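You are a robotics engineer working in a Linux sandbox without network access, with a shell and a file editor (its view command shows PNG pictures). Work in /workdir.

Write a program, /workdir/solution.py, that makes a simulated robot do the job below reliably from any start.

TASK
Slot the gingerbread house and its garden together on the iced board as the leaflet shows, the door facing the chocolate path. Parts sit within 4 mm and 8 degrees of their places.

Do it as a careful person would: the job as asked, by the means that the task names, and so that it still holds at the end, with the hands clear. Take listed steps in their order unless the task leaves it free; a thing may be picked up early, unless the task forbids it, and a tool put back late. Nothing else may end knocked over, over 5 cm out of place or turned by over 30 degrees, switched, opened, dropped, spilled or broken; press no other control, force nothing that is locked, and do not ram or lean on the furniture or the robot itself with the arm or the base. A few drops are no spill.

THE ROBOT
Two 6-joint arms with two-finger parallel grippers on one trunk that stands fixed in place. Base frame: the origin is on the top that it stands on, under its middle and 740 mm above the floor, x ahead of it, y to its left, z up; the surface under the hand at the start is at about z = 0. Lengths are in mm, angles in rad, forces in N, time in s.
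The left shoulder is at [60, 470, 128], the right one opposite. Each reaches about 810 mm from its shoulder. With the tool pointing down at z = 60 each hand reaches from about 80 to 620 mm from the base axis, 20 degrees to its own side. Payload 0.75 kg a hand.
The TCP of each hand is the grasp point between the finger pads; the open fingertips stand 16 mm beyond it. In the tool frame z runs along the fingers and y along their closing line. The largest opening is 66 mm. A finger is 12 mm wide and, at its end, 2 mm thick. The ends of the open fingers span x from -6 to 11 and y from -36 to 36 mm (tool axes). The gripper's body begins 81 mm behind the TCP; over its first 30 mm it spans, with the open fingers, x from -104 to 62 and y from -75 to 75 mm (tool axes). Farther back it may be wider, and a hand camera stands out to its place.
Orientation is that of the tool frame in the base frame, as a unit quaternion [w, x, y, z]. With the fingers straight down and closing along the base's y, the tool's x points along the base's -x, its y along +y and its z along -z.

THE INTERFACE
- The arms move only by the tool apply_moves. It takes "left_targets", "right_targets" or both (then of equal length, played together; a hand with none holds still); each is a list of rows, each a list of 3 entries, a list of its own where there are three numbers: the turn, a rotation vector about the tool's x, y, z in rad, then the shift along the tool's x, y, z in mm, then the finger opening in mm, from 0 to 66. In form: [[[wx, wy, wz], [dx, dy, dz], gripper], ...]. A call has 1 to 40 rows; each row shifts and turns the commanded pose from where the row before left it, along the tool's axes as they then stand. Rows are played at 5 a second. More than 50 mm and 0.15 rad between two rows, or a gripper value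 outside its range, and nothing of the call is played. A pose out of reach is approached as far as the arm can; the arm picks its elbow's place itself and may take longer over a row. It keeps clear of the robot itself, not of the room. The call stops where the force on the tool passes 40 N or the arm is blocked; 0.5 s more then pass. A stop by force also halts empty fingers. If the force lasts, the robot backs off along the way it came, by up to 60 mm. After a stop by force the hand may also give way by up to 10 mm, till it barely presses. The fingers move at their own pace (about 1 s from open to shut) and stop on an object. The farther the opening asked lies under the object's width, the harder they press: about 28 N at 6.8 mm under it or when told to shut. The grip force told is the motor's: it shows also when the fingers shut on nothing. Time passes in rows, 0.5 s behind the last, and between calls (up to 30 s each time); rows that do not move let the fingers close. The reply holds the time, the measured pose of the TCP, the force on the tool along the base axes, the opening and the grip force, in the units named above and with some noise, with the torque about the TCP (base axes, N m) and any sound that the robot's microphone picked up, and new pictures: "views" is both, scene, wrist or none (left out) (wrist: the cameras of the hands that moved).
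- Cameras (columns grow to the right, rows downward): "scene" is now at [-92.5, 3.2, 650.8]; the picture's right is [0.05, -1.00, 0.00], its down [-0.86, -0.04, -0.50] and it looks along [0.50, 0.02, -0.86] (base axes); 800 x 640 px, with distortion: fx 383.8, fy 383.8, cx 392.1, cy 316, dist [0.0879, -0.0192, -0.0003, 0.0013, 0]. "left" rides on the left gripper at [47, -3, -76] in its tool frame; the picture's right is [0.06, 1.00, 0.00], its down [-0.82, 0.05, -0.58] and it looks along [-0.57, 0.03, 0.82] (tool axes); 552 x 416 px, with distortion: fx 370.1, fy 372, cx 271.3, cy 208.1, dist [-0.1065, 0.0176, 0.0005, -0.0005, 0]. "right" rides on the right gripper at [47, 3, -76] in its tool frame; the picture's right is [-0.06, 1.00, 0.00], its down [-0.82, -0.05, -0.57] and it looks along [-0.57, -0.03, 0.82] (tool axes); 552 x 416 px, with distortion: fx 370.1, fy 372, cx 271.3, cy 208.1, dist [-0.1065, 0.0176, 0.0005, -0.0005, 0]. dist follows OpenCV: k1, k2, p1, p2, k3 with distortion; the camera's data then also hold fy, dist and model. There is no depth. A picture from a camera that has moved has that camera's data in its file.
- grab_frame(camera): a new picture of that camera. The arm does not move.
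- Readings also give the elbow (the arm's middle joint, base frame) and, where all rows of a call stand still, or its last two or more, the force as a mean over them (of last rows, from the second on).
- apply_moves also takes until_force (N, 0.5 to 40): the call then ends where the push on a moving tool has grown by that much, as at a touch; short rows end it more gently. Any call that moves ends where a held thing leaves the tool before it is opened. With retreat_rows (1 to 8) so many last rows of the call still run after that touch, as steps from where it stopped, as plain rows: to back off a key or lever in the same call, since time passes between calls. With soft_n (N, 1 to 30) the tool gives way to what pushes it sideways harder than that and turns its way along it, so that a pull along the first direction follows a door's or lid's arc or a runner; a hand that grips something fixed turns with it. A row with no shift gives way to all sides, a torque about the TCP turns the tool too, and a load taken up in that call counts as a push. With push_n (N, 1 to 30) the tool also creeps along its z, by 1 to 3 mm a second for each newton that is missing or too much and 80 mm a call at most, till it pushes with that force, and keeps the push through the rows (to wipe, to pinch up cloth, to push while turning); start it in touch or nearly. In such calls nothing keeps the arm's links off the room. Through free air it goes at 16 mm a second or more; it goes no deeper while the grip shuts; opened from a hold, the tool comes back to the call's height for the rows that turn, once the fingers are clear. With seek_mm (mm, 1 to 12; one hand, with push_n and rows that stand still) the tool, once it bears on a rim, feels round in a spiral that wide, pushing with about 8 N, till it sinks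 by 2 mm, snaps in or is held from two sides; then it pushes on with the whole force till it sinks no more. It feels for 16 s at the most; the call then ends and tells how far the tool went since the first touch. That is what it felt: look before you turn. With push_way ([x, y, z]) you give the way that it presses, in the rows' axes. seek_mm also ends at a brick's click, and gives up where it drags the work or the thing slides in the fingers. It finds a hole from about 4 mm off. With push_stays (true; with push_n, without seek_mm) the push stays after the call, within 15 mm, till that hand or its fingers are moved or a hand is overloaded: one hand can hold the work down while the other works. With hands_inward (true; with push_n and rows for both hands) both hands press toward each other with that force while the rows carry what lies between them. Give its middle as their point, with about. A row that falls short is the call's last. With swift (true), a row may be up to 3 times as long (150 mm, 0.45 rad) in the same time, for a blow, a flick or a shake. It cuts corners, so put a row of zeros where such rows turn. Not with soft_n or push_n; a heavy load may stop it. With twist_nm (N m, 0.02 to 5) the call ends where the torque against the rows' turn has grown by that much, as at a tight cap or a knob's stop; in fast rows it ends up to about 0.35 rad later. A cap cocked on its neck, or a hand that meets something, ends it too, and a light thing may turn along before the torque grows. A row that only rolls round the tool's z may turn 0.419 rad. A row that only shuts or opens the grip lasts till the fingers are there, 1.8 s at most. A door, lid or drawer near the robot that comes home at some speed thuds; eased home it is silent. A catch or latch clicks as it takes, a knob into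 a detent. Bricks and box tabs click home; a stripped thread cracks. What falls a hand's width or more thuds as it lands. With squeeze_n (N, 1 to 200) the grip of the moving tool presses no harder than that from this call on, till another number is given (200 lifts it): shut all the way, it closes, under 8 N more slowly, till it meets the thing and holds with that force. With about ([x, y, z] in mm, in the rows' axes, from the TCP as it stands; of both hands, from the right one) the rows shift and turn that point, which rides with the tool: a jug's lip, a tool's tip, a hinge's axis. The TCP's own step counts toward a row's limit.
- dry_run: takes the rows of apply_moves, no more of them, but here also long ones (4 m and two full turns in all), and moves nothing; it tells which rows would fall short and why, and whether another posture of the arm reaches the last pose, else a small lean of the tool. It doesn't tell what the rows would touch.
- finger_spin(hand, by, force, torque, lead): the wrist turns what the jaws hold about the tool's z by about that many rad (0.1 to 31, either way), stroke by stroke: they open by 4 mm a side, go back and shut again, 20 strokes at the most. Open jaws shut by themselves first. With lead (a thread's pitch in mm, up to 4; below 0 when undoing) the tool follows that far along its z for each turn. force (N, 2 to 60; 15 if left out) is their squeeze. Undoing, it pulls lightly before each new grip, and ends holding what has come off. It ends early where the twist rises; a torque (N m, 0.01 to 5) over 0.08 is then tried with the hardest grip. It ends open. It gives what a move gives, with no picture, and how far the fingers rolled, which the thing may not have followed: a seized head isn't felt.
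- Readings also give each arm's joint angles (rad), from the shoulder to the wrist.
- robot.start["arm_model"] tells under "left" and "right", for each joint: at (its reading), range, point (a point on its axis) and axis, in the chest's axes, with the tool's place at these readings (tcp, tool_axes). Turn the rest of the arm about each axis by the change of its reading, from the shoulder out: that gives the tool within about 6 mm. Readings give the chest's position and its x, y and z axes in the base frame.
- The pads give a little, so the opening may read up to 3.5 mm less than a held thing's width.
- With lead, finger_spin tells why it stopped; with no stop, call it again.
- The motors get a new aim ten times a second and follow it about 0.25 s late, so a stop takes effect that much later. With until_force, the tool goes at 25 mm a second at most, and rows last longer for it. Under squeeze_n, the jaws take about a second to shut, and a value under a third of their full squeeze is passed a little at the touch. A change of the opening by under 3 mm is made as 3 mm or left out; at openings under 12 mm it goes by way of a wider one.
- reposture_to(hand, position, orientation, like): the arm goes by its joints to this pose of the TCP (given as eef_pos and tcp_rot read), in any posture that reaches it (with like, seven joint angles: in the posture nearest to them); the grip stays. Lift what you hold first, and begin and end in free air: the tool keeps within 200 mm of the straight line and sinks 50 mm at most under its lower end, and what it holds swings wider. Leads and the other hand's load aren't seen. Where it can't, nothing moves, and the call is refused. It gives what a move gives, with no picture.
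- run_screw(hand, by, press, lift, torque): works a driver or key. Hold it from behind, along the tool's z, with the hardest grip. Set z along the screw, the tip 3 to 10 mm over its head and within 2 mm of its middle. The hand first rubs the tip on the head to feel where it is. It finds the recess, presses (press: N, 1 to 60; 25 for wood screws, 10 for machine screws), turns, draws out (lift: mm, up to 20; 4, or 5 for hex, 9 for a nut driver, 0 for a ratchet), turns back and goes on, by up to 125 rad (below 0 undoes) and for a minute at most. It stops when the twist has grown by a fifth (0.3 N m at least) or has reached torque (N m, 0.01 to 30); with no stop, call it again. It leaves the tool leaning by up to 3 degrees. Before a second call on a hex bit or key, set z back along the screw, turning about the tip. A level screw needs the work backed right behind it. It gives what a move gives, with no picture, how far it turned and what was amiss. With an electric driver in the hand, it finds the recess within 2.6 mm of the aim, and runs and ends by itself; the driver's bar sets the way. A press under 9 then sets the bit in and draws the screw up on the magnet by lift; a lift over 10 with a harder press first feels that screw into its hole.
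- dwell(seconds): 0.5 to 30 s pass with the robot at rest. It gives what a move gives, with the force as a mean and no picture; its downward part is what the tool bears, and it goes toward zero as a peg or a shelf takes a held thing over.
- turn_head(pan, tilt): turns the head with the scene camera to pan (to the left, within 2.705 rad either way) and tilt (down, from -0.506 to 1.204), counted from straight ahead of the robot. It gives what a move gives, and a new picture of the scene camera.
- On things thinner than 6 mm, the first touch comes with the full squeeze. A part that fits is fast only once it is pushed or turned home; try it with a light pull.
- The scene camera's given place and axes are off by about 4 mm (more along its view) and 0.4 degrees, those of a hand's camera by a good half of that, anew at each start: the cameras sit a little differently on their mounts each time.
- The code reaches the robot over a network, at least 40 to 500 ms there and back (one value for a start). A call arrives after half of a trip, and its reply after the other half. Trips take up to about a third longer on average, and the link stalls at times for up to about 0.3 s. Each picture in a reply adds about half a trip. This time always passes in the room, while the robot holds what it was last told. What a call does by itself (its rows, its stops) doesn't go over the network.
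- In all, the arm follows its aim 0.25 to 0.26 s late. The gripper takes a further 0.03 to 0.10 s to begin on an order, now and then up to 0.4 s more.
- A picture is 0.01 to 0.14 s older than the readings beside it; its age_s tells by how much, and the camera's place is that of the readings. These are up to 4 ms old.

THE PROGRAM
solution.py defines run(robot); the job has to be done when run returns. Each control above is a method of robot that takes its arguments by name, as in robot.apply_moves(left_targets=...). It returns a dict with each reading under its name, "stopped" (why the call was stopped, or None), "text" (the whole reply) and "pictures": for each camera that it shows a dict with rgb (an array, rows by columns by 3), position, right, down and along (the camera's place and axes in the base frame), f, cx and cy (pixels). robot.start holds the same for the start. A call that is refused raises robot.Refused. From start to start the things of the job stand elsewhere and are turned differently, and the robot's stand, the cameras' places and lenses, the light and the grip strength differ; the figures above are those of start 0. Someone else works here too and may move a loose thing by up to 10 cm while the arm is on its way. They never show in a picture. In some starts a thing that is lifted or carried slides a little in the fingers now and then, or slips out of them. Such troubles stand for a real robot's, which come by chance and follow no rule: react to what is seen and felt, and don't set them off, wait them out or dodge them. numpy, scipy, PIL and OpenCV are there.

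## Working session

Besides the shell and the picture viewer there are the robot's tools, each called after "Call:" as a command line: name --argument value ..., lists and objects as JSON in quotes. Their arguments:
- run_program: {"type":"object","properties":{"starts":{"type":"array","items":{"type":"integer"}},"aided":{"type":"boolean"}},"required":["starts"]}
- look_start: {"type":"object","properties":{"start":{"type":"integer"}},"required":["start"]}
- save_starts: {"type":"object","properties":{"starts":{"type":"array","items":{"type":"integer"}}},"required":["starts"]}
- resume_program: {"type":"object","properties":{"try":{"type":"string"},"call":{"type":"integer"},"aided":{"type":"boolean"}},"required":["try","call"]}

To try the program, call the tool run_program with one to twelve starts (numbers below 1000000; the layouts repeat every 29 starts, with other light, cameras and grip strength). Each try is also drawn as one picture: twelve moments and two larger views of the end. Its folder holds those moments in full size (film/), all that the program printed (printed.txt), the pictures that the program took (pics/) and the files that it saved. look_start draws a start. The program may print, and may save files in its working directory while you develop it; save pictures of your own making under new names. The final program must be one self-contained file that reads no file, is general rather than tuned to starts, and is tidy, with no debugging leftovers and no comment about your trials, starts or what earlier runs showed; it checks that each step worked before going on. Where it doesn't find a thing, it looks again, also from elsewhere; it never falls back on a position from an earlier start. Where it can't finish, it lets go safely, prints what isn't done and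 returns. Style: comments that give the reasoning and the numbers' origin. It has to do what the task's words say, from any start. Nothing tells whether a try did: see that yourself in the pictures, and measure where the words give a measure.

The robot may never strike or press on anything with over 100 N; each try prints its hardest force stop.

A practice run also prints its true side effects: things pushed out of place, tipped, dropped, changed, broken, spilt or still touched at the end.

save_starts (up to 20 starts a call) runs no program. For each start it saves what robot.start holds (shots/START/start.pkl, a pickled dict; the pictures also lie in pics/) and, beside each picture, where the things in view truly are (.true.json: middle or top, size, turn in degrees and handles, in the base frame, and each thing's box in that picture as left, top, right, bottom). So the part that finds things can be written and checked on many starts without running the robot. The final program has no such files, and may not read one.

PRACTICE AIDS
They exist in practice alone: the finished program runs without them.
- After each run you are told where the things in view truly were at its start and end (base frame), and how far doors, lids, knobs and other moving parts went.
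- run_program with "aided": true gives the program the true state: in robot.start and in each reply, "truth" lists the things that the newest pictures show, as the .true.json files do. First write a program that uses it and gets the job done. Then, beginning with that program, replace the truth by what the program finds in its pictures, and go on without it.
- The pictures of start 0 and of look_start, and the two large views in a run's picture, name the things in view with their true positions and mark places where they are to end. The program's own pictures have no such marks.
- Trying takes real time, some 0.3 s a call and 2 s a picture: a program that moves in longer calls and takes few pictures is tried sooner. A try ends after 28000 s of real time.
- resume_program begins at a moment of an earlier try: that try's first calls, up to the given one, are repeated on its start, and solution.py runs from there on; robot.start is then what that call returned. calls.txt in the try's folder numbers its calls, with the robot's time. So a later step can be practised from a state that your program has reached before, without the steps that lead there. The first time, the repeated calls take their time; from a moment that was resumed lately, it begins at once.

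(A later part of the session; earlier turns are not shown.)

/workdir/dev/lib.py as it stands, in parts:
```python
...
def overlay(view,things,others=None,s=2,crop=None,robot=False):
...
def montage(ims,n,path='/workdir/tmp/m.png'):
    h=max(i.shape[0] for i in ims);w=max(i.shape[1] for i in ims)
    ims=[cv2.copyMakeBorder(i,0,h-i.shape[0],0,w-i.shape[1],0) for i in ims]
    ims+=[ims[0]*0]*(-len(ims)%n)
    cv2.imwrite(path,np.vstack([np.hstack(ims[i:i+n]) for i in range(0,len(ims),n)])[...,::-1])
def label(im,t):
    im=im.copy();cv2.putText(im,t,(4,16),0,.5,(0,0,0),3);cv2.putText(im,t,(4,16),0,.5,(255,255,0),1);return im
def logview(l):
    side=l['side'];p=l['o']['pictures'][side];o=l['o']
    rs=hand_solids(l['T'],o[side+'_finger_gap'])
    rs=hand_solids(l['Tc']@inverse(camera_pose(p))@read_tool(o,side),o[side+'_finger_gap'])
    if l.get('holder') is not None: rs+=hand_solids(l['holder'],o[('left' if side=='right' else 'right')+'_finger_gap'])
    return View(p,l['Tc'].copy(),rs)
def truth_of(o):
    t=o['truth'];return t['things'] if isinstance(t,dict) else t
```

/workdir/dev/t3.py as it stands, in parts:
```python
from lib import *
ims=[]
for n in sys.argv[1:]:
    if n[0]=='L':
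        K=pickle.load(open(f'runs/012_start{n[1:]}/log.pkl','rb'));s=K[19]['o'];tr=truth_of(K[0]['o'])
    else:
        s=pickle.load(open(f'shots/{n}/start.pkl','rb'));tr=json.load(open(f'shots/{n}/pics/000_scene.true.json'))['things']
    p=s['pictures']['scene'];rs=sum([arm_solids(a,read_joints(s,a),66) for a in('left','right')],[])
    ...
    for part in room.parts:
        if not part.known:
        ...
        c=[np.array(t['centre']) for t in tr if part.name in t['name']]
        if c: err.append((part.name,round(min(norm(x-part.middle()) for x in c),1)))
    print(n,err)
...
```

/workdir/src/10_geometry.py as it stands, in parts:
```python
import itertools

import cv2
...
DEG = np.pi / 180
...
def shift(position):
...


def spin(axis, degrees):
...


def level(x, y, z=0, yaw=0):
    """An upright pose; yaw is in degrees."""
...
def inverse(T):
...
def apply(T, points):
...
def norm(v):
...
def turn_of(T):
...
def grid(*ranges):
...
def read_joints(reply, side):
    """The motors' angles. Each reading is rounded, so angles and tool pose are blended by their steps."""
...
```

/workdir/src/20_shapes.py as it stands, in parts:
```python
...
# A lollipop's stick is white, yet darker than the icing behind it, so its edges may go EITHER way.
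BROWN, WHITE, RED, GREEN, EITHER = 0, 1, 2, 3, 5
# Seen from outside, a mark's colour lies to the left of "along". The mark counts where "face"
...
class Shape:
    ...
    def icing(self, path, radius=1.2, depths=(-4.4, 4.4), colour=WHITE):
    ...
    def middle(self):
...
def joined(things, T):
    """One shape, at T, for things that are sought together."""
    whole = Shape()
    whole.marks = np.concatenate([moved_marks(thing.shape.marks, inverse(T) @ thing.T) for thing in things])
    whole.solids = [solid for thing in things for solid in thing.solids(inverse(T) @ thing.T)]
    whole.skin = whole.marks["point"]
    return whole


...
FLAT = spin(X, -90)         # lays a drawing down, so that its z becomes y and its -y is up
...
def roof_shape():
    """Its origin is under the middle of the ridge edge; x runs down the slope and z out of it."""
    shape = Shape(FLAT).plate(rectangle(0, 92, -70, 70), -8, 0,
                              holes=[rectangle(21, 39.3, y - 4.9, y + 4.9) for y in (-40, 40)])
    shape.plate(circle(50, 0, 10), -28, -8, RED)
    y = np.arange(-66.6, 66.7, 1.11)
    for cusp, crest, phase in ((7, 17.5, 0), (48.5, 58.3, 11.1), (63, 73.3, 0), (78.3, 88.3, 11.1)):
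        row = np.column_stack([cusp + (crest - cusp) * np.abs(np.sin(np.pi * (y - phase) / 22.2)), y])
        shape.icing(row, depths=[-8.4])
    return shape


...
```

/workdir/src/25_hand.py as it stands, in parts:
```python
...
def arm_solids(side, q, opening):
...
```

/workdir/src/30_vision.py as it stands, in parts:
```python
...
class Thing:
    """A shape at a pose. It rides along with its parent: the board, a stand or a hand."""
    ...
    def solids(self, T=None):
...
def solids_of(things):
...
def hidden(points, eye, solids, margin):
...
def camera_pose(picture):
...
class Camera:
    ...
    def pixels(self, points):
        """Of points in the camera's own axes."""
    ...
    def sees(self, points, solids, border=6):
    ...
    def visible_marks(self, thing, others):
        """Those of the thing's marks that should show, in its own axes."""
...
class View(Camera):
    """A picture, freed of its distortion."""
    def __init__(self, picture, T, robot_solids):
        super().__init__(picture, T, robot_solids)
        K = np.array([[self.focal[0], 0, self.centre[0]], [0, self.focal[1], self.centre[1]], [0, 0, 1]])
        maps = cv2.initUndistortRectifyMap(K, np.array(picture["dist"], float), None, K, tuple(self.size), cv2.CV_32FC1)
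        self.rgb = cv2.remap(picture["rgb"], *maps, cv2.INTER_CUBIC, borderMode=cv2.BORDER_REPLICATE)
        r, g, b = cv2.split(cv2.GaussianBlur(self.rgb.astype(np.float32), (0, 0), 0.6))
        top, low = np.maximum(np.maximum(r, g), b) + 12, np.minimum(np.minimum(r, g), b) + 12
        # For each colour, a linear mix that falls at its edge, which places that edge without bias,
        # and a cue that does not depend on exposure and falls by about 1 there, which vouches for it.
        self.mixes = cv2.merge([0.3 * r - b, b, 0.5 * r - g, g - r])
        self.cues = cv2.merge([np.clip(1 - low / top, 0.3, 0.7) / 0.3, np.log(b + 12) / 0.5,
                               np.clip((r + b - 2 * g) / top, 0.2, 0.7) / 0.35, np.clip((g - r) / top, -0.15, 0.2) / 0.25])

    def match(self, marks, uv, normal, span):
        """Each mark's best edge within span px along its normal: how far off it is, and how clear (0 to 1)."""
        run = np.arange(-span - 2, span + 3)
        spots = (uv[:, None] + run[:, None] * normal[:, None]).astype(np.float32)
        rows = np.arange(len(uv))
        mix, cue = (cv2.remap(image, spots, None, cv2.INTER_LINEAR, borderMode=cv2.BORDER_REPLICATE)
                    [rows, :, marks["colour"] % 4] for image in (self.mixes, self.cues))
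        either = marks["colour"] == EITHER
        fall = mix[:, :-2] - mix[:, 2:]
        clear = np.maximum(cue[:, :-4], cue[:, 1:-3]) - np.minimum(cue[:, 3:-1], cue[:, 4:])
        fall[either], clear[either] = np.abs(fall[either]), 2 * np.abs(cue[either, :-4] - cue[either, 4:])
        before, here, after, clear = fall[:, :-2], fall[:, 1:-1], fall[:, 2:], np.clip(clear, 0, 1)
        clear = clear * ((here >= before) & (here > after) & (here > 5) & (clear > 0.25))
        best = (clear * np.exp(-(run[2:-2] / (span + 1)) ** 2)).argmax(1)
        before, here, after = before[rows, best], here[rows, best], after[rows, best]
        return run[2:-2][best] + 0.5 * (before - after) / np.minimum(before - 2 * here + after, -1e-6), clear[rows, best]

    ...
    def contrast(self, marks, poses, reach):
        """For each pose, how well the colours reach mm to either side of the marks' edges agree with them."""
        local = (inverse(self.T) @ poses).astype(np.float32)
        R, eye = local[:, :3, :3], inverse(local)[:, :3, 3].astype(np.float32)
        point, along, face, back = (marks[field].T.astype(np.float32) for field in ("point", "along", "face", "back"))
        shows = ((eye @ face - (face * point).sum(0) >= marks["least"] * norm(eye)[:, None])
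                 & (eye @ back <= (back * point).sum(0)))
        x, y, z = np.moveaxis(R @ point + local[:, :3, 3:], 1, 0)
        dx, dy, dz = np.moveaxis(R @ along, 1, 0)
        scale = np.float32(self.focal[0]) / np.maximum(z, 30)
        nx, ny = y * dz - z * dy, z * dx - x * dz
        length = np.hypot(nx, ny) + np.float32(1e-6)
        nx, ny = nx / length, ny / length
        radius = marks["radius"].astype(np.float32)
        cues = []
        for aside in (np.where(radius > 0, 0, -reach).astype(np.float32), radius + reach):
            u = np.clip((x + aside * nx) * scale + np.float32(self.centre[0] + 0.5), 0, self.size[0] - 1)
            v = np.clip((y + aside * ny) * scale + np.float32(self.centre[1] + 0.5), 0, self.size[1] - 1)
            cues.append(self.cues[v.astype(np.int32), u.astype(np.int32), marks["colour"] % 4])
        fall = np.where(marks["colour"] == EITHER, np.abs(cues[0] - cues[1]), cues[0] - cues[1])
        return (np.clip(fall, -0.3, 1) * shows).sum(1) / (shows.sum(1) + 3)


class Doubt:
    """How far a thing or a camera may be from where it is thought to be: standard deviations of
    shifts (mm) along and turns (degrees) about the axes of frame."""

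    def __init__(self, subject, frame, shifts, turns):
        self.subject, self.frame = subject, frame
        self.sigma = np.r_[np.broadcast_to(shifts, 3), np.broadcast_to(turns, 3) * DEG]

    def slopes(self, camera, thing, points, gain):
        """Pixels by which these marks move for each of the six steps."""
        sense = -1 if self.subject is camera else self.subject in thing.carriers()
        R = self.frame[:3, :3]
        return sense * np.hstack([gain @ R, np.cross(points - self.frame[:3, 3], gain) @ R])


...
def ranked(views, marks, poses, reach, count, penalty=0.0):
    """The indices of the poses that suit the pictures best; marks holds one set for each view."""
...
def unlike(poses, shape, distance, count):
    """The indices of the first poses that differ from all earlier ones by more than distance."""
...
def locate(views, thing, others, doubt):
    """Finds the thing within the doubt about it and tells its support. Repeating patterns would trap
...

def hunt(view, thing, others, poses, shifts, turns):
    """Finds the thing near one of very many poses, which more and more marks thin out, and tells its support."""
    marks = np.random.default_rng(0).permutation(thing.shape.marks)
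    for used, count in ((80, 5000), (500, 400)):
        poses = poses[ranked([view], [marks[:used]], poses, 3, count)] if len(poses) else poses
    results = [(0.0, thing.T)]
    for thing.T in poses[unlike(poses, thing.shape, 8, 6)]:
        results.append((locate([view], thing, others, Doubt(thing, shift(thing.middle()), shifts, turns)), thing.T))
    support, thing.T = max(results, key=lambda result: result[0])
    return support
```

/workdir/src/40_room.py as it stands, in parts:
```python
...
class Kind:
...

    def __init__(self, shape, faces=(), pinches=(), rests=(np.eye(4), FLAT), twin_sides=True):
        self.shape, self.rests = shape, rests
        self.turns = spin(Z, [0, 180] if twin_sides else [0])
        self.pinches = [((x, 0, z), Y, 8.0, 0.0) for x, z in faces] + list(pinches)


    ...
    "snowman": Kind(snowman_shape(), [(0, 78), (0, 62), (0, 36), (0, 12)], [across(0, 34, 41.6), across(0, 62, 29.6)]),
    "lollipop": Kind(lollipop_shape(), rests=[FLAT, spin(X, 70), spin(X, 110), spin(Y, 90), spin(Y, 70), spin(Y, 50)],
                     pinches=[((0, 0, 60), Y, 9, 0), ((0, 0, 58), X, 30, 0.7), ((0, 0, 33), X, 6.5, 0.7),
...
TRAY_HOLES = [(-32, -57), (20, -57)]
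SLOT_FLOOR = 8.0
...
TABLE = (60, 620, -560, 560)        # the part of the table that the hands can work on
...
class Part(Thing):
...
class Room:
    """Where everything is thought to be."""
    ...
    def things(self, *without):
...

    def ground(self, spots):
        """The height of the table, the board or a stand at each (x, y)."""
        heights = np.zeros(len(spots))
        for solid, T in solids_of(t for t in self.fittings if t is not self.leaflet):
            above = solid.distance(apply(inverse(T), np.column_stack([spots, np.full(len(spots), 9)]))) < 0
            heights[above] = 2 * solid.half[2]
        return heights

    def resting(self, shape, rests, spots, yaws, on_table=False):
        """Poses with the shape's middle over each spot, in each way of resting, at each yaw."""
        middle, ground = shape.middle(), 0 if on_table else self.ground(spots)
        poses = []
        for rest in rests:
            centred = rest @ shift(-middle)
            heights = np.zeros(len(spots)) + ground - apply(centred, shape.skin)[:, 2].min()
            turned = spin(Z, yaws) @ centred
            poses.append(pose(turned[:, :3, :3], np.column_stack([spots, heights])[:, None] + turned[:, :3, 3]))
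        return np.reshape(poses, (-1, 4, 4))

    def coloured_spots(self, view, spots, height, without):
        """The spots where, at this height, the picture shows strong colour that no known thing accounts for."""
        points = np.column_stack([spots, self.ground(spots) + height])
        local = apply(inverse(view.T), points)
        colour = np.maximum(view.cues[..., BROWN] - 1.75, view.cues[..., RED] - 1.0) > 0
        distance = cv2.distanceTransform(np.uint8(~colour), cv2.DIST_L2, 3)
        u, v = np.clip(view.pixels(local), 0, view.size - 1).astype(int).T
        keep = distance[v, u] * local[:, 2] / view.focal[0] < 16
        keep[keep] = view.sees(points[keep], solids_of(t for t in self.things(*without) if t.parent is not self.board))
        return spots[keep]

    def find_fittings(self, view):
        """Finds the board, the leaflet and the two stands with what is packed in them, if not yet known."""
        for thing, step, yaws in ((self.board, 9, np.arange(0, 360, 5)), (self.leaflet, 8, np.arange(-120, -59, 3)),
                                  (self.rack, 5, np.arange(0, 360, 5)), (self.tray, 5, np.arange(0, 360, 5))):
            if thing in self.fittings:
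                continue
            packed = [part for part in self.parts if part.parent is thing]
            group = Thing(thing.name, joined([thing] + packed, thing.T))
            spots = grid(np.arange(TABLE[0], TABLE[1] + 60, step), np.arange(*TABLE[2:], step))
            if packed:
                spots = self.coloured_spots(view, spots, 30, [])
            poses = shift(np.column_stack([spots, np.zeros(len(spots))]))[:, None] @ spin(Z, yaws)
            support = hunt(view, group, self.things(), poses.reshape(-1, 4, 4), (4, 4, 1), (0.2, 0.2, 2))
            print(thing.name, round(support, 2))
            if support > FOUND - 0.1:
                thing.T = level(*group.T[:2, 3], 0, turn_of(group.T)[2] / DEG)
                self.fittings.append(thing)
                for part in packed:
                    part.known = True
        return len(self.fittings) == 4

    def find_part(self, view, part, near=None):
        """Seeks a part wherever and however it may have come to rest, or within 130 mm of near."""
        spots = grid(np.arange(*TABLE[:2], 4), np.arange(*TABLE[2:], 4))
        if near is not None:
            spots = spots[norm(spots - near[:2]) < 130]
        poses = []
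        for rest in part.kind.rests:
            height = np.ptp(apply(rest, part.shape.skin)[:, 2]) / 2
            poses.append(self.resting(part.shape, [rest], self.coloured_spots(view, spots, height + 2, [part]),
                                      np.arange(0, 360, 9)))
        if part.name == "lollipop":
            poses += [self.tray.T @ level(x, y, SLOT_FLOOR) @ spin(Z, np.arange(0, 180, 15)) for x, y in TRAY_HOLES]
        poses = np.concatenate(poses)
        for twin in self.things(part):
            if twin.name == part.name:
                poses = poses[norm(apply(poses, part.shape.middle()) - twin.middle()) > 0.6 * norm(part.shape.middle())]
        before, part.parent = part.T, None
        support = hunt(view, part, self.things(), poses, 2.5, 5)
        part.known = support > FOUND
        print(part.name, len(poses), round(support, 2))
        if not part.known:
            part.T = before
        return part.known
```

View /workdir/tmp/m.png

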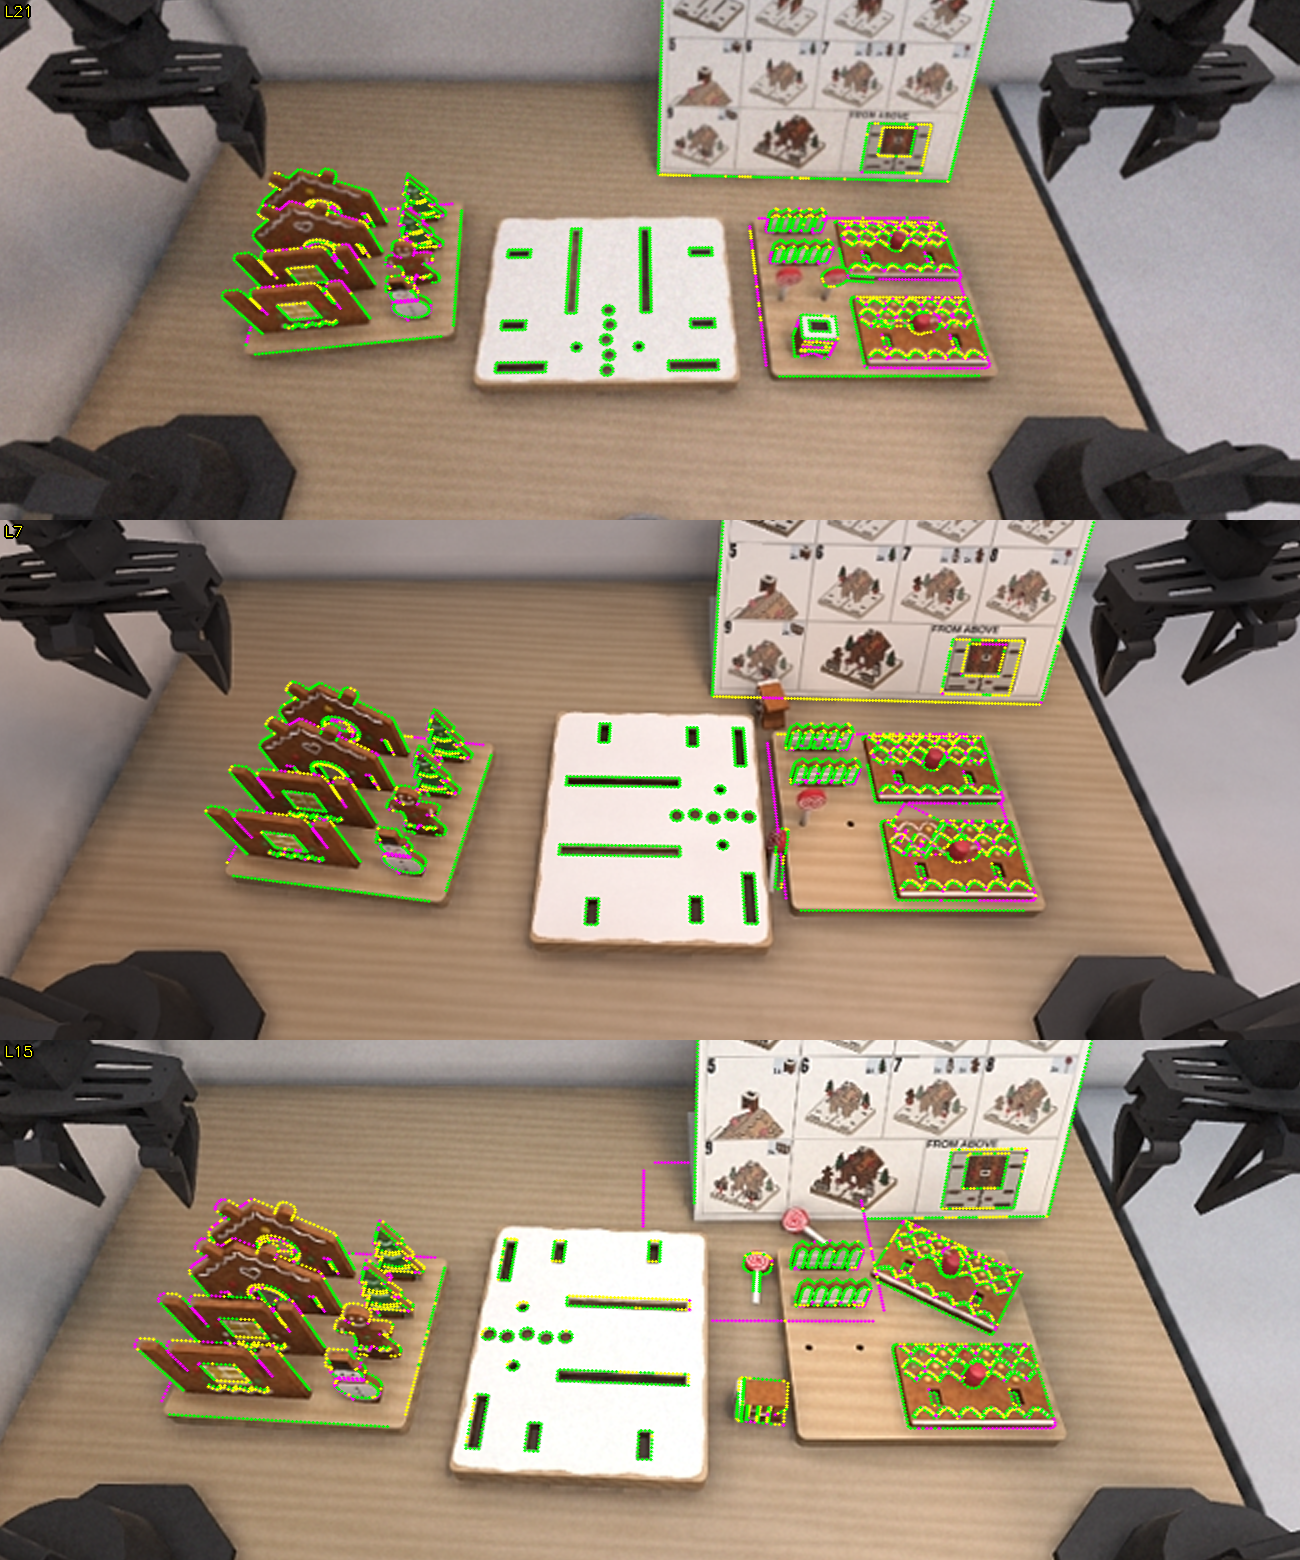

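```bash
cd /workdir; python3 - <<'EOF'
p='src/20_shapes.py';s=open(p).read()
s=s.replace("BROWN, WHITE, RED, GREEN, EITHER = 0, 1, 2, 3, 5","BROWN, WHITE, RED, GREEN, EITHER = range(5)")
open(p,'w').write(s)
p='src/30_vision.py';s=open(p).read()
a=s.index("        self.mixes = cv2.merge");b=s.index("    def match(")
s=s[:a]+'''        strength, light = 1 - low / top, np.log(b + 12)
        self.mixes = cv2.merge([0.3 * r - b, b, 0.5 * r - g, g - r, b])
        self.cues = cv2.merge([np.clip(strength, 0.3, 0.7) / 0.3, light / 0.5, np.clip((r + b - 2 * g) / top, 0.2, 0.6) / 0.25,
                               np.clip((g - r) / top, -0.15, 0.2) / 0.25, light / 0.3])
        # Where each colour may be claimed: a stick only where the picture is pale and not dark.
        self.claim = np.ones_like(self.cues)
        self.claim[..., EITHER] = np.clip((0.3 - strength) / 0.1, 0, 1) * (top > 75)

    def discounting(self, things):
        """This view for seeking something else: the colours of these things are spoken for."""
        other = copy.copy(self)
        other.claim = self.claim.copy()
        for thing, (colour, taken) in itertools.product(things, ((BROWN, [BROWN, WHITE]), (RED, [RED, BROWN]))):
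            points = apply(inverse(self.T) @ thing.T, thing.shape.marks["point"][thing.shape.marks["colour"] == colour])
            if len(points) and points[:, 2].min() > 30:
                hull, mask = cv2.convexHull(np.int32(self.pixels(points))), np.zeros(self.size[::-1], np.uint8)
                cv2.fillConvexPoly(mask, hull, 1)
                cv2.polylines(mask, [hull], True, 1, int(6 * self.focal[0] / points[:, 2].mean()) + 1)
                for channel in taken:
                    other.claim[mask > 0, channel] = 0
        return other

'''+s[b:]
s=s.replace('[rows, :, marks["colour"] % 4]','[rows, :, marks["colour"]]')
s=s.replace("2 * np.abs(cue[either, :-4] - cue[either, 4:])","np.abs(cue[either, :-4] - cue[either, 4:])")
a=s.index("        cues = []\n");b=s.index("class Doubt")
s=s[:a]+'''        cells = []
        for aside in (np.where(radius > 0, 0, -reach).astype(np.float32), radius + reach):
            u = np.clip((x + aside * nx) * scale + np.float32(self.centre[0] + 0.5), 0, self.size[0] - 1)
            v = np.clip((y + aside * ny) * scale + np.float32(self.centre[1] + 0.5), 0, self.size[1] - 1)
            cells.append((v.astype(int) * self.size[0] + u.astype(int)) * 5 + marks["colour"])
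        fall = self.cues.take(cells[0]) - self.cues.take(cells[1])
        fall = np.clip(np.where(marks["colour"] == EITHER, np.abs(fall), fall), -0.3, 1) * self.claim.take(cells[0])
        return (fall * shows).sum(1) / (shows.sum(1) + 3)


'''+s[b:]
a=s.index("def hunt(")
s=s[:a]+'''def overlap(shape, poses, things):
    """How deep the shape, at each of these poses, would stick in the things or in the table."""
    points = apply(poses, shape.skin[::1 + len(shape.skin) // 60])
    depth = -points[..., 2].min(-1)
    for solid, T in solids_of(things):
        depth = np.maximum(depth, -solid.distance(apply(inverse(T), points)).min(-1))
    return depth


def hunt(view, thing, others, poses, shifts, turns, give):
    """Finds the thing near one of very many poses, which more and more marks thin out. It may not stick
    deeper than give in what else is known. It tells how well both edges and colours suit it, from 0 to 1."""
    marks = np.random.default_rng(0).permutation(thing.shape.marks)
    for used, count in ((80, 5000), (500, 1000)):
        poses = poses[ranked([view], [marks[:used]], poses, 3, count)] if len(poses) else poses
    poses = poses[overlap(thing.shape, poses, others) < give]
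    results = [(0.0, thing.T)]
    for thing.T in poses[unlike(poses, thing.shape, 8, 8)]:
        support = locate([view], thing, others, Doubt(thing, shift(thing.middle()), shifts, turns))
        colours = view.contrast(view.visible_marks(thing, others), thing.T[None], np.float32(2))[0]
        results.append((np.sqrt(support * max(colours, 0)), thing.T))
    score, thing.T = max(results, key=lambda result: result[0])
    return score


'''
open(p,'w').write(s)
p='src/10_geometry.py';s=open(p).read()
s=s.replace("import itertools\n","import copy\nimport itertools\n")
open(p,'w').write(s)
p='src/40_room.py';s=open(p).read()
a=s.index("    def coloured_spots");b=s.index("    def find_fittings")
s=s[:a]+'''    def coloured_spots(self, view, spots, height):
        """The spots near which, at this height, the picture shows strong colour that is not spoken for."""
        points = np.column_stack([spots, self.ground(spots) + height])
        local = apply(inverse(view.T), points)
        colour = ((view.cues * view.claim)[..., [BROWN, RED]] > (1.8, 1.3)).any(-1)
        distance = cv2.distanceTransform(np.uint8(~colour), cv2.DIST_L2, 3)
        u, v = np.clip(view.pixels(local), 0, view.size - 1).astype(int).T
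        keep = distance[v, u] * local[:, 2] / view.focal[0] < 16
        keep[keep] = view.sees(points[keep], solids_of(t for t in self.fittings if t is self.leaflet))
        return spots[keep]

'''+s[b:]
s=s.replace("spots = self.coloured_spots(view, spots, 30, [])","spots = self.coloured_spots(view, spots, 30)")
s=s.replace("support = hunt(view, group, self.things(), poses.reshape(-1, 4, 4), (4, 4, 1), (0.2, 0.2, 2))","support = hunt(view.discounting(self.things()), group, self.things(), poses.reshape(-1, 4, 4),\n                           (4, 4, 1), (0.2, 0.2, 2), 8)")
s=s.replace("self.coloured_spots(view, spots, height + 2, [part])","self.coloured_spots(view, spots, height)")
s=s.replace('''        poses = []
        for rest in part.kind.rests:''','''        view, poses = view.discounting(self.things(part)), []
        for rest in part.kind.rests:''')
a=s.index("        poses = np.concatenate(poses)");b=s.index("        before, part.parent")
s=s[:a]+"        poses = np.concatenate(poses)\n"+s[b:]
s=s.replace("hunt(view, part, self.things(), poses, 2.5, 5)","hunt(view, part, self.things(part), poses, 2.5, 5, 7 if part.name != 'lollipop' else 9.5)")
s=s.replace("    whole.skin","    whole.skin")
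open(p,'w').write(s)
p='dev/t3.py';s=open(p).read()
s=s.replace("round(min(norm(x-part.middle()) for x in c),1)","int(min(norm(x-part.middle()) for x in c))").replace("err.append((part.name,","err.append((part.name[:4],")
open(p,'w').write(s)
EOF
python3 dev/t3.py L21 L7 L15 | tr '\n' ';' | sed 's/;L/\nL/g;s/\];/]\n/g'
```

```text
board 0.93;leaflet 0.61;rack 0.48;tray 0.43;time 9.683773517608643;roof panel 373880 0.4;   time 2.3;roof panel 373880 0.4;   time 2.4;chimney 500880 0.5;   time 2.3;lollipop 736144 0.53;   time 2.8;lollipop 694104 0.49;   time 2.9
L21 [('boar', 7), ('wall', 8), ('wall', 8), ('door', 8), ('wind', 7), ('snow', 8), ('man', 8), ('tree', 8), ('tree', 8), ('fenc', 6), ('fenc', 6), ('chim', 6), ('loll', 53), ('loll', 37)]
board 0.97;leaflet 0.64;rack 0.56;tray 0.52;time 9.856563568115234;roof panel 520520 0.63;   time 2.7;roof panel 401080 0.58;   time 2.5;chimney 372560 0.41;   time 2.0;lollipop 560504 0.67;   time 2.7;lollipop 530384 0.53;   time 2.7
L7 [('boar', 2), ('wall', 1), ('wall', 0), ('door', 0), ('wind', 0), ('snow', 1), ('man', 0), ('tree', 1), ('tree', 1), ('fenc', 1), ('fenc', 1), ('roof', 5), ('roof', 5), ('loll', 6), ('loll', 40)]
board 0.94;leaflet 0.72;rack 0.58;tray 0.49;time 10.052420616149902;roof panel 506720 0.71;   time 2.9;roof panel 396280 0.62;   time 2.3;chimney 343720 0.66;   time 2.0;lollipop 454184 0.77;   time 2.1;lollipop 409304 0.67;   time 2.0
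L15 [('boar', 2), ('wall', 2), ('wall', 3), ('door', 2), ('wind', 2), ('snow', 3), ('man', 2), ('tree', 2), ('tree', 2), ('fenc', 4), ('fenc', 5), ('roof', 9), ('roof', 9), ('chim', 5), ('loll', 15), ('loll', 16)]
```

```bash
cd /workdir; cat > dev/t3.py <<'EOF'
from lib import *
import io,contextlib
ims=[]
for n in sys.argv[1:]:
    if n[0]=='L':
        K=pickle.load(open(f'runs/012_start{n[1:]}/log.pkl','rb'));s=K[19]['o'];tr=truth_of(K[0]['o'])
    else:
        s=pickle.load(open(f'shots/{n}/start.pkl','rb'));tr=json.load(open(f'shots/{n}/pics/000_scene.true.json'))['things']
    p=s['pictures']['scene'];rs=sum([arm_solids(a,read_joints(s,a),66) for a in('left','right')],[])
    v=View(p,camera_pose(p),rs);room=Room();t0=time.time()
    f=io.StringIO()
    with contextlib.redirect_stdout(f):
        room.find_fittings(v)
        for part in room.parts:
            if not part.known: room.find_part(v,part)
    err=[]
    for part in room.things():
        c=[np.array(t['centre']) for t in tr if part.name in t['name']]
        if c and (part.parent is None): d=min((part.middle()-x for x in c),key=norm);err.append(part.name[:4]+str(d.round().astype(int)))
    print(n,'%.0fs'%(time.time()-t0),f.getvalue().replace('\n','; '),'\n   ',*err)
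    ims.append(label(overlay(v,room.things(room.board,room.leaflet),room.things(),s=3,crop=(np.array([350,-230,40.]),760,520)),n))
    w=v.discounting(room.things());m=((w.cues*w.claim)[...,[BROWN,RED]]>(1.8,1.3))
    im=v.rgb//2;im[m[...,0]]=(0,255,255);im[m[...,1]]=(255,0,255);ims.append(im[60:580,20:780])
montage(ims,2)
EOF
python3 dev/t3.py L21 L7 L15
```

```text
L21 22s board 0.93; leaflet 0.61; rack 0.48; tray 0.43; roof panel 373880 0.4; roof panel 373880 0.4; chimney 500880 0.5; lollipop 736144 0.53; lollipop 694104 0.49;  
    boar[-2  7  0] chim[-2  6  0] loll[ 44 -19 -24] loll[ 20 -29 -14]
L7 22s board 0.97; leaflet 0.64; rack 0.56; tray 0.52; roof panel 520520 0.63; roof panel 401080 0.58; chimney 372560 0.41; lollipop 560504 0.67; lollipop 530384 0.53;  
    boar[-3  0  0] roof[-6  0  0] roof[-5  0  0] loll[-4  2  5] loll[ 37 -12 -12]
L15 20s board 0.94; leaflet 0.72; rack 0.58; tray 0.49; roof panel 506720 0.71; roof panel 396280 0.62; chimney 343720 0.66; lollipop 454184 0.77; lollipop 409304 0.67;  
    boar[-2  3  0] roof[-4  8 -1] roof[-4  9 -2] chim[-2  5  0] loll[-8  7 12] loll[-5 13  8]
```

View /workdir/tmp/m.png

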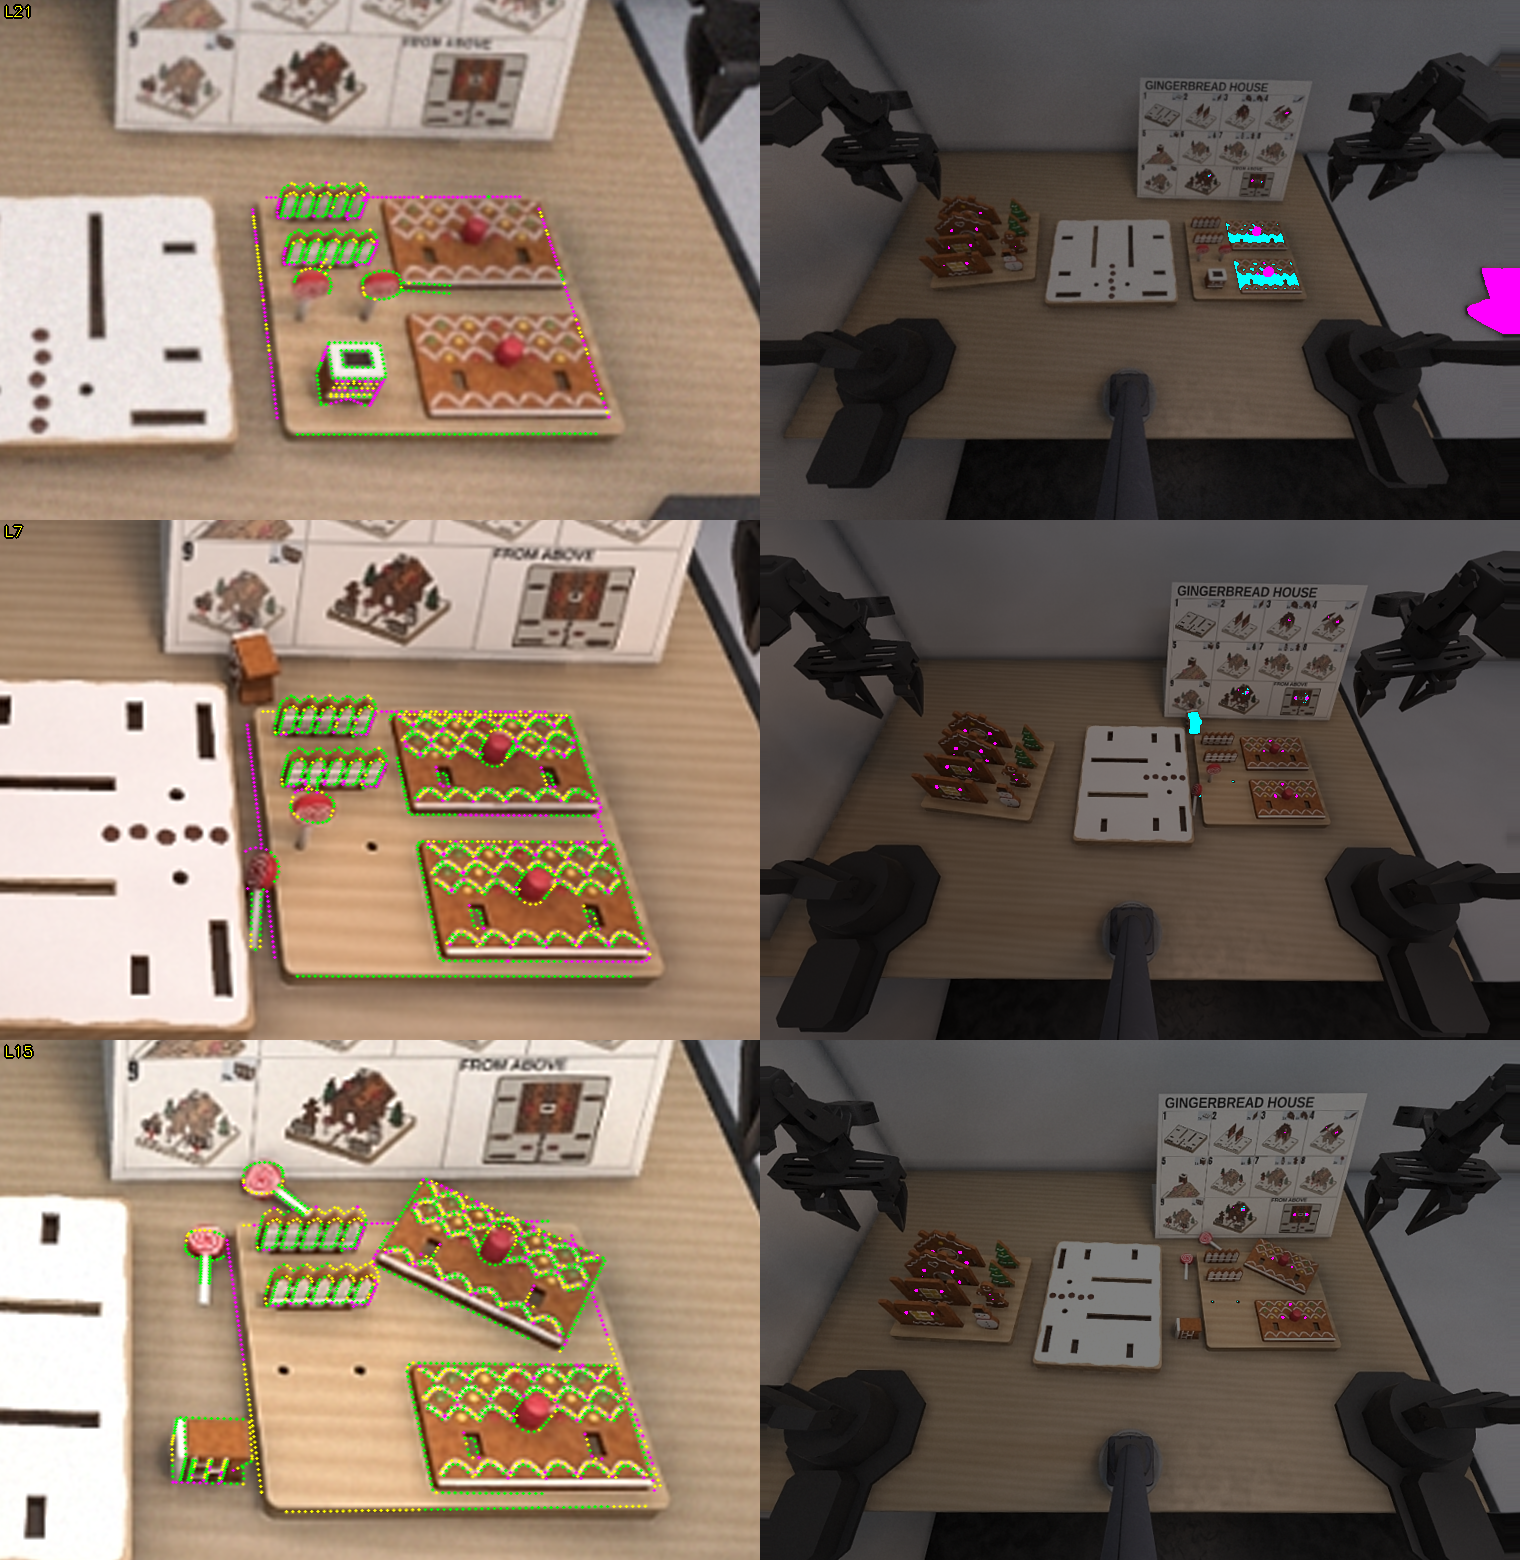

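```bash
cd /workdir; python3 - <<'EOF'
p='src/20_shapes.py';s=open(p).read()
s=s.replace('''        shape.icing(row, depths=[-8.4])
    return shape''','''        shape.icing(row, depths=[-8.4])
    return shape.icing([(1.8, -68), (1.8, 68)], 2.0, [-8.4])''')
open(p,'w').write(s)
p='src/40_room.py';s=open(p).read()
s=s.replace('''rests=(np.eye(4), FLAT), twin_sides=True):
        self.shape, self.rests = shape, rests
''','''rests=(np.eye(4), FLAT), twin_sides=True, red_spot=None):
        self.shape, self.rests = shape, rests
        self.spot, self.colour = (shape.middle(), BROWN) if red_spot is None else (np.array(red_spot), RED)
''')
s=s.replace('''rests=[FLAT, spin(X, 70), spin(X, 110), spin(Y, 90), spin(Y, 70), spin(Y, 50)],''','''red_spot=(0, 0, 58),
                     rests=[spin(X, lean) @ spin(Z, roll) for lean in range(40, 125, 16) for roll in range(0, 180, 30)],''')
a=s.index("    def ground(")
s=s[:a]+'''    def relief(self, without):
        """A function for the height of what lies under points: a stand, the board, a flat part or the table."""
        xs, ys = np.arange(TABLE[0] - 90, TABLE[1] + 90, 2), np.arange(TABLE[2] - 90, TABLE[3] + 90, 2)
        heights = np.zeros((len(xs), len(ys)))
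        for thing in self.things(without, self.leaflet):
            points = apply(thing.T, thing.shape.skin)
            if points[:, 2].max() < 50:
                top = np.median(points[points[:, 2] > np.median(points[:, 2]) - 0.1, 2])
                cover = np.zeros(heights.shape, np.uint8)
                cv2.fillConvexPoly(cover, cv2.convexHull(np.int32((points[:, 1::-1] - (ys[0], xs[0])) / 2)), 1)
                heights = np.maximum(heights, cover * top)
        limit = np.array(heights.shape) - 1
        return lambda at: heights[tuple(np.moveaxis(np.clip((at[..., :2] - (xs[0], ys[0])) / 2, 0, limit).astype(int), -1, 0))]

    def suspects(self, view):
        """Patches of biscuit brown or sweet red that nothing known accounts for, largest first: points 15 mm over the table."""
        patches = view.discounting(self.things()).patches([BROWN, RED])
        _, _, sizes, middles = cv2.connectedComponentsWithStats(cv2.morphologyEx(patches, cv2.MORPH_CLOSE, np.ones((3, 3))))
        rays = np.column_stack([(middles - view.centre) / view.focal, np.ones(len(middles))]) @ view.T[:3, :3].T
        depths = (15 - view.T[2, 3]) / np.minimum(rays[:, 2], -1e-3)
        points, areas = view.T[:3, 3] + rays * depths[:, None], sizes[:, cv2.CC_STAT_AREA] * (depths / view.focal[0]) ** 2
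        # A sweet on a wall covers some 40 square mm, a lollipop's disc 250 to 700.
        keep = (areas > 130) & (points[:, :2] > TABLE[::2]).all(1) & (points[:, :2] < TABLE[1::2]).all(1)
        keep &= ~hidden(points - 30 * X, view.T[:3, 3], self.leaflet.solids(), 0)
        keep[0] = False
        return points[keep][np.argsort(-areas[keep])]

    def find_fittings(self, view):
        """Finds the board, the leaflet and the two stands with what is packed in them, if not yet known."""
        for thing, step, yaws in ((self.board, 9, np.arange(0, 360, 5)), (self.leaflet, 8, np.arange(-120, -59, 3)),
                                  (self.rack, 5, np.arange(-150, -29, 4)), (self.tray, 4, np.arange(-150, -29, 4))):
            if thing in self.fittings:
                continue
            packed = [part for part in self.parts if part.parent is thing]
            group, fresh = Thing(thing.name, joined([thing] + packed, thing.T)), view.discounting(self.things())
            spots = grid(np.arange(TABLE[0], TABLE[1] + 60, step), np.arange(*TABLE[2:], step), [0])
            if packed:
                spots = spots[fresh.near_patch(spots + 30 * Z, BROWN, 20)]
            poses = (shift(spots)[:, None] @ spin(Z, yaws)).reshape(-1, 4, 4)
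            score = hunt(fresh, group, self.things(), poses, (4, 4, 1), (0.2, 0.2, 2), 8)
            print(thing.name, round(score, 2))
            if score > 0.3:
                thing.T = level(*group.T[:2, 3], 0, turn_of(group.T)[2] / DEG)
                self.fittings.append(thing)
                for part in packed:
                    part.known = True
        return len(self.fittings) == 4

    def find_part(self, view, part, near, radius):
        """Seeks a part within radius of near, in any way that it can have come to rest, and tells its score."""
        view, ground, kind = view.discounting(self.things(part)), self.relief(part), part.kind
        spots = grid(*2 * [np.arange(-radius, radius, 4)], [0]) + (*near[:2], 0)
        spots = spots[np.any([view.near_patch(spots + h * Z, kind.colour, 10) for h in (5, 20, 40, 65)], 0)]
        poses = [self.tray.T @ level(x, y, SLOT_FLOOR) @ spin(Z, np.arange(0, 180, 15))
                 for x, y in TRAY_HOLES if part.name == "lollipop"]
        for turned in (spin(Z, np.arange(0, 360, 9))[:, None] @ np.array(kind.rests) @ shift(-kind.spot)).reshape(-1, 4, 4):
            feet = spots[:, None] + apply(turned, part.shape.skin[::1 + len(part.shape.skin) // 30])
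            settled = spots + Z * (ground(feet) - feet[..., 2]).max(1)[:, None]
            poses.append(shift(settled) @ turned)
        poses = np.concatenate(poses)
        poses = poses[view.near_patch(apply(poses, kind.spot), kind.colour, 10)]
        return hunt(view, part, self.things(part), poses, 2.5, 6, 6)


'''
open(p,'w').write(s)
p='src/30_vision.py';s=open(p).read()
s=s.replace('''    def match(self, marks''','''    def patches(self, colours):
        """Where the picture is plainly one of these (brown or red) and not spoken for."""
        return np.uint8(np.any([self.cues[..., c] * self.claim[..., c] > {BROWN: 1.8, RED: 1.25}[c] for c in colours], 0))

    def near_patch(self, points, colour, distance):
        local = apply(inverse(self.T), points)
        u, v = np.clip(self.pixels(local), 0, self.size - 1).astype(int).T
        gaps = cv2.distanceTransform(1 - self.patches([colour]), cv2.DIST_L2, 3)
        return gaps[v, u] * np.abs(local[:, 2]) / self.focal[0] < distance

    def match(self, marks''')
open(p,'w').write(s)
EOF
cat > dev/t4.py <<'EOF'
from lib import *
ims=[]
for n in sys.argv[1:]:
    K=pickle.load(open(f'runs/012_start{n}/log.pkl','rb'));s=K[19]['o'];tr=truth_of(K[0]['o'])
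    p=s['pictures']['scene'];rs=sum([arm_solids(a,read_joints(s,a),66) for a in('left','right')],[])
    v=View(p,camera_pose(p),rs);room=Room();room.find_fittings(v)
    print(room.suspects(v).round())
    for name,idx in (('roof panel',(20,22)),('chimney',(31,32,33)),('lollipop',(25,26,27,28,29,30))):
        parts=[q for q in room.parts if q.name==name];T=[t for t in tr if name in t['name']]
        for i in idx:
            w=logview(K[i]);part=parts[0]
            t=min(T,key=lambda t:norm(w.pixels(apply(inverse(w.T),np.array(t['centre'])))-(276,125)))
            t0=time.time();sc=room.find_part(w,part,np.array(t['centre'])+10,60)
            wrong=[round(room.find_part(w,Part(o),np.array(t['centre'])+10,60),2) for o in ('chimney','lollipop') if o!=name] if i in(20,31,25,28) else ''
            print(n,name,i,round(sc,2),(part.middle()-t['centre']).round(),t['tilt'],round(np.arccos(part.T[2,2])/DEG),'%.1fs'%(time.time()-t0),wrong)
            ims.append(label(overlay(w,[part],room.things(),s=1,crop=(np.array(t['centre']),250,200)),'%s %d %.2f'%(n,i,sc)))
montage(ims,6)
EOF
python3 dev/t4.py 21 7 15
```

```text
board 0.93
leaflet 0.61
rack 0.48
tray 0.43
[[ 260. -318.   15.]
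 [ 376. -307.   15.]
 [ 345. -177.   15.]]
21 roof panel 20 0.81 [-3. -4. -0.] 0 1 4.2s [np.float64(0.41), np.float64(0.4)]
21 roof panel 22 0.82 [-2. -1.  2.] 0 1 1.5s 
21 chimney 31 0.0 [-245.  195.  -18.] 0 0 2.0s [0.0]
21 chimney 32 0.0 [-245.  195.  -18.] 0 0 0.5s 
21 chimney 33 0.0 [-245.  195.  -18.] 0 0 0.4s 
21 lollipop 25 0.57 [17. 68.  5.] 0 38 3.1s [np.float64(0.53)]
21 lollipop 26 0.61 [ 5. 56.  1.] 0 40 2.2s 
21 lollipop 27 0.5 [13. 67.  3.] 0 38 2.2s 
21 lollipop 28 0.0 [13. 67.  3.] 0 38 3.7s [0.0]
21 lollipop 29 0.0 [13. 67.  3.] 0 38 0.5s 
21 lollipop 30 0.62 [14. 70.  4.] 0 37 1.9s 
board 0.97
leaflet 0.64
rack 0.56
tray 0.52
[[ 262. -323.   15.]
 [ 383. -325.   15.]
 [ 480. -154.   15.]
 [ 345. -185.   15.]
 [ 285. -141.   15.]
 [ 413. -304.   15.]]
7 roof panel 20 0.8 [-1. -3. -0.] 0 2 4.4s [np.float64(0.43), np.float64(0.4)]
7 roof panel 22 0.84 [ 0. -3.  1.] 0 0 1.5s 
7 chimney 31 0.03 [-30.  -2.  21.] 90 90 0.3s [0.0]
7 chimney 32 0.0 [-30.  -2.  21.] 90 90 0.2s 
7 chimney 33 0.0 [-30.  -2.  21.] 90 90 0.3s 
7 lollipop 25 0.54 [-12. -24.  18.] 78 93 2.4s [np.float64(0.26)]
7 lollipop 26 0.55 [ -4. -13.  11.] 78 92 1.8s 
7 lollipop 27 0.57 [ 56. -24.  38.] 78 38 2.0s 
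7 lollipop 28 0.58 [ -4. -13.  11.] 78 92 2.4s [np.float64(0.28)]
7 lollipop 29 0.57 [ 56. -24.  38.] 78 38 1.8s 
7 lollipop 30 0.57 [ 56. -24.  38.] 78 39 1.8s 
board 0.94
leaflet 0.72
rack 0.58
tray 0.49
[[ 264. -314.   15.]
 [ 400. -323.   15.]
 [ 252. -115.   15.]
 [ 482. -168.   15.]
 [ 418. -120.   15.]]
15 roof panel 20 0.82 [-4. -0. -2.] 0 1 4.3s [np.float64(0.45), np.float64(0.42)]
15 roof panel 22 0.82 [-3.  3. -1.] 0 0 1.4s 
15 chimney 31 0.81 [-3.  2. -2.] 90 90 0.8s [0.0]
15 chimney 32 0.56 [-2.  2. -1.] 90 89 0.7s 
15 chimney 33 0.82 [-3.  4.  1.] 90 89 1.0s 
15 lollipop 25 0.0 [-411.  124.   32.] 90 0 2.3s [np.float64(0.16)]
15 lollipop 26 0.55 [ 4. -7. 16.] 90 56 1.2s 
15 lollipop 27 0.4 [-38. -21.  21.] 90 56 1.8s 
15 lollipop 28 0.65 [-0. -1.  7.] 80 74 2.9s [np.float64(0.21)]
15 lollipop 29 0.65 [-1. -5.  7.] 80 71 2.2s 
15 lollipop 30 0.22 [-54. -14.  38.] 80 40 1.2s 
```

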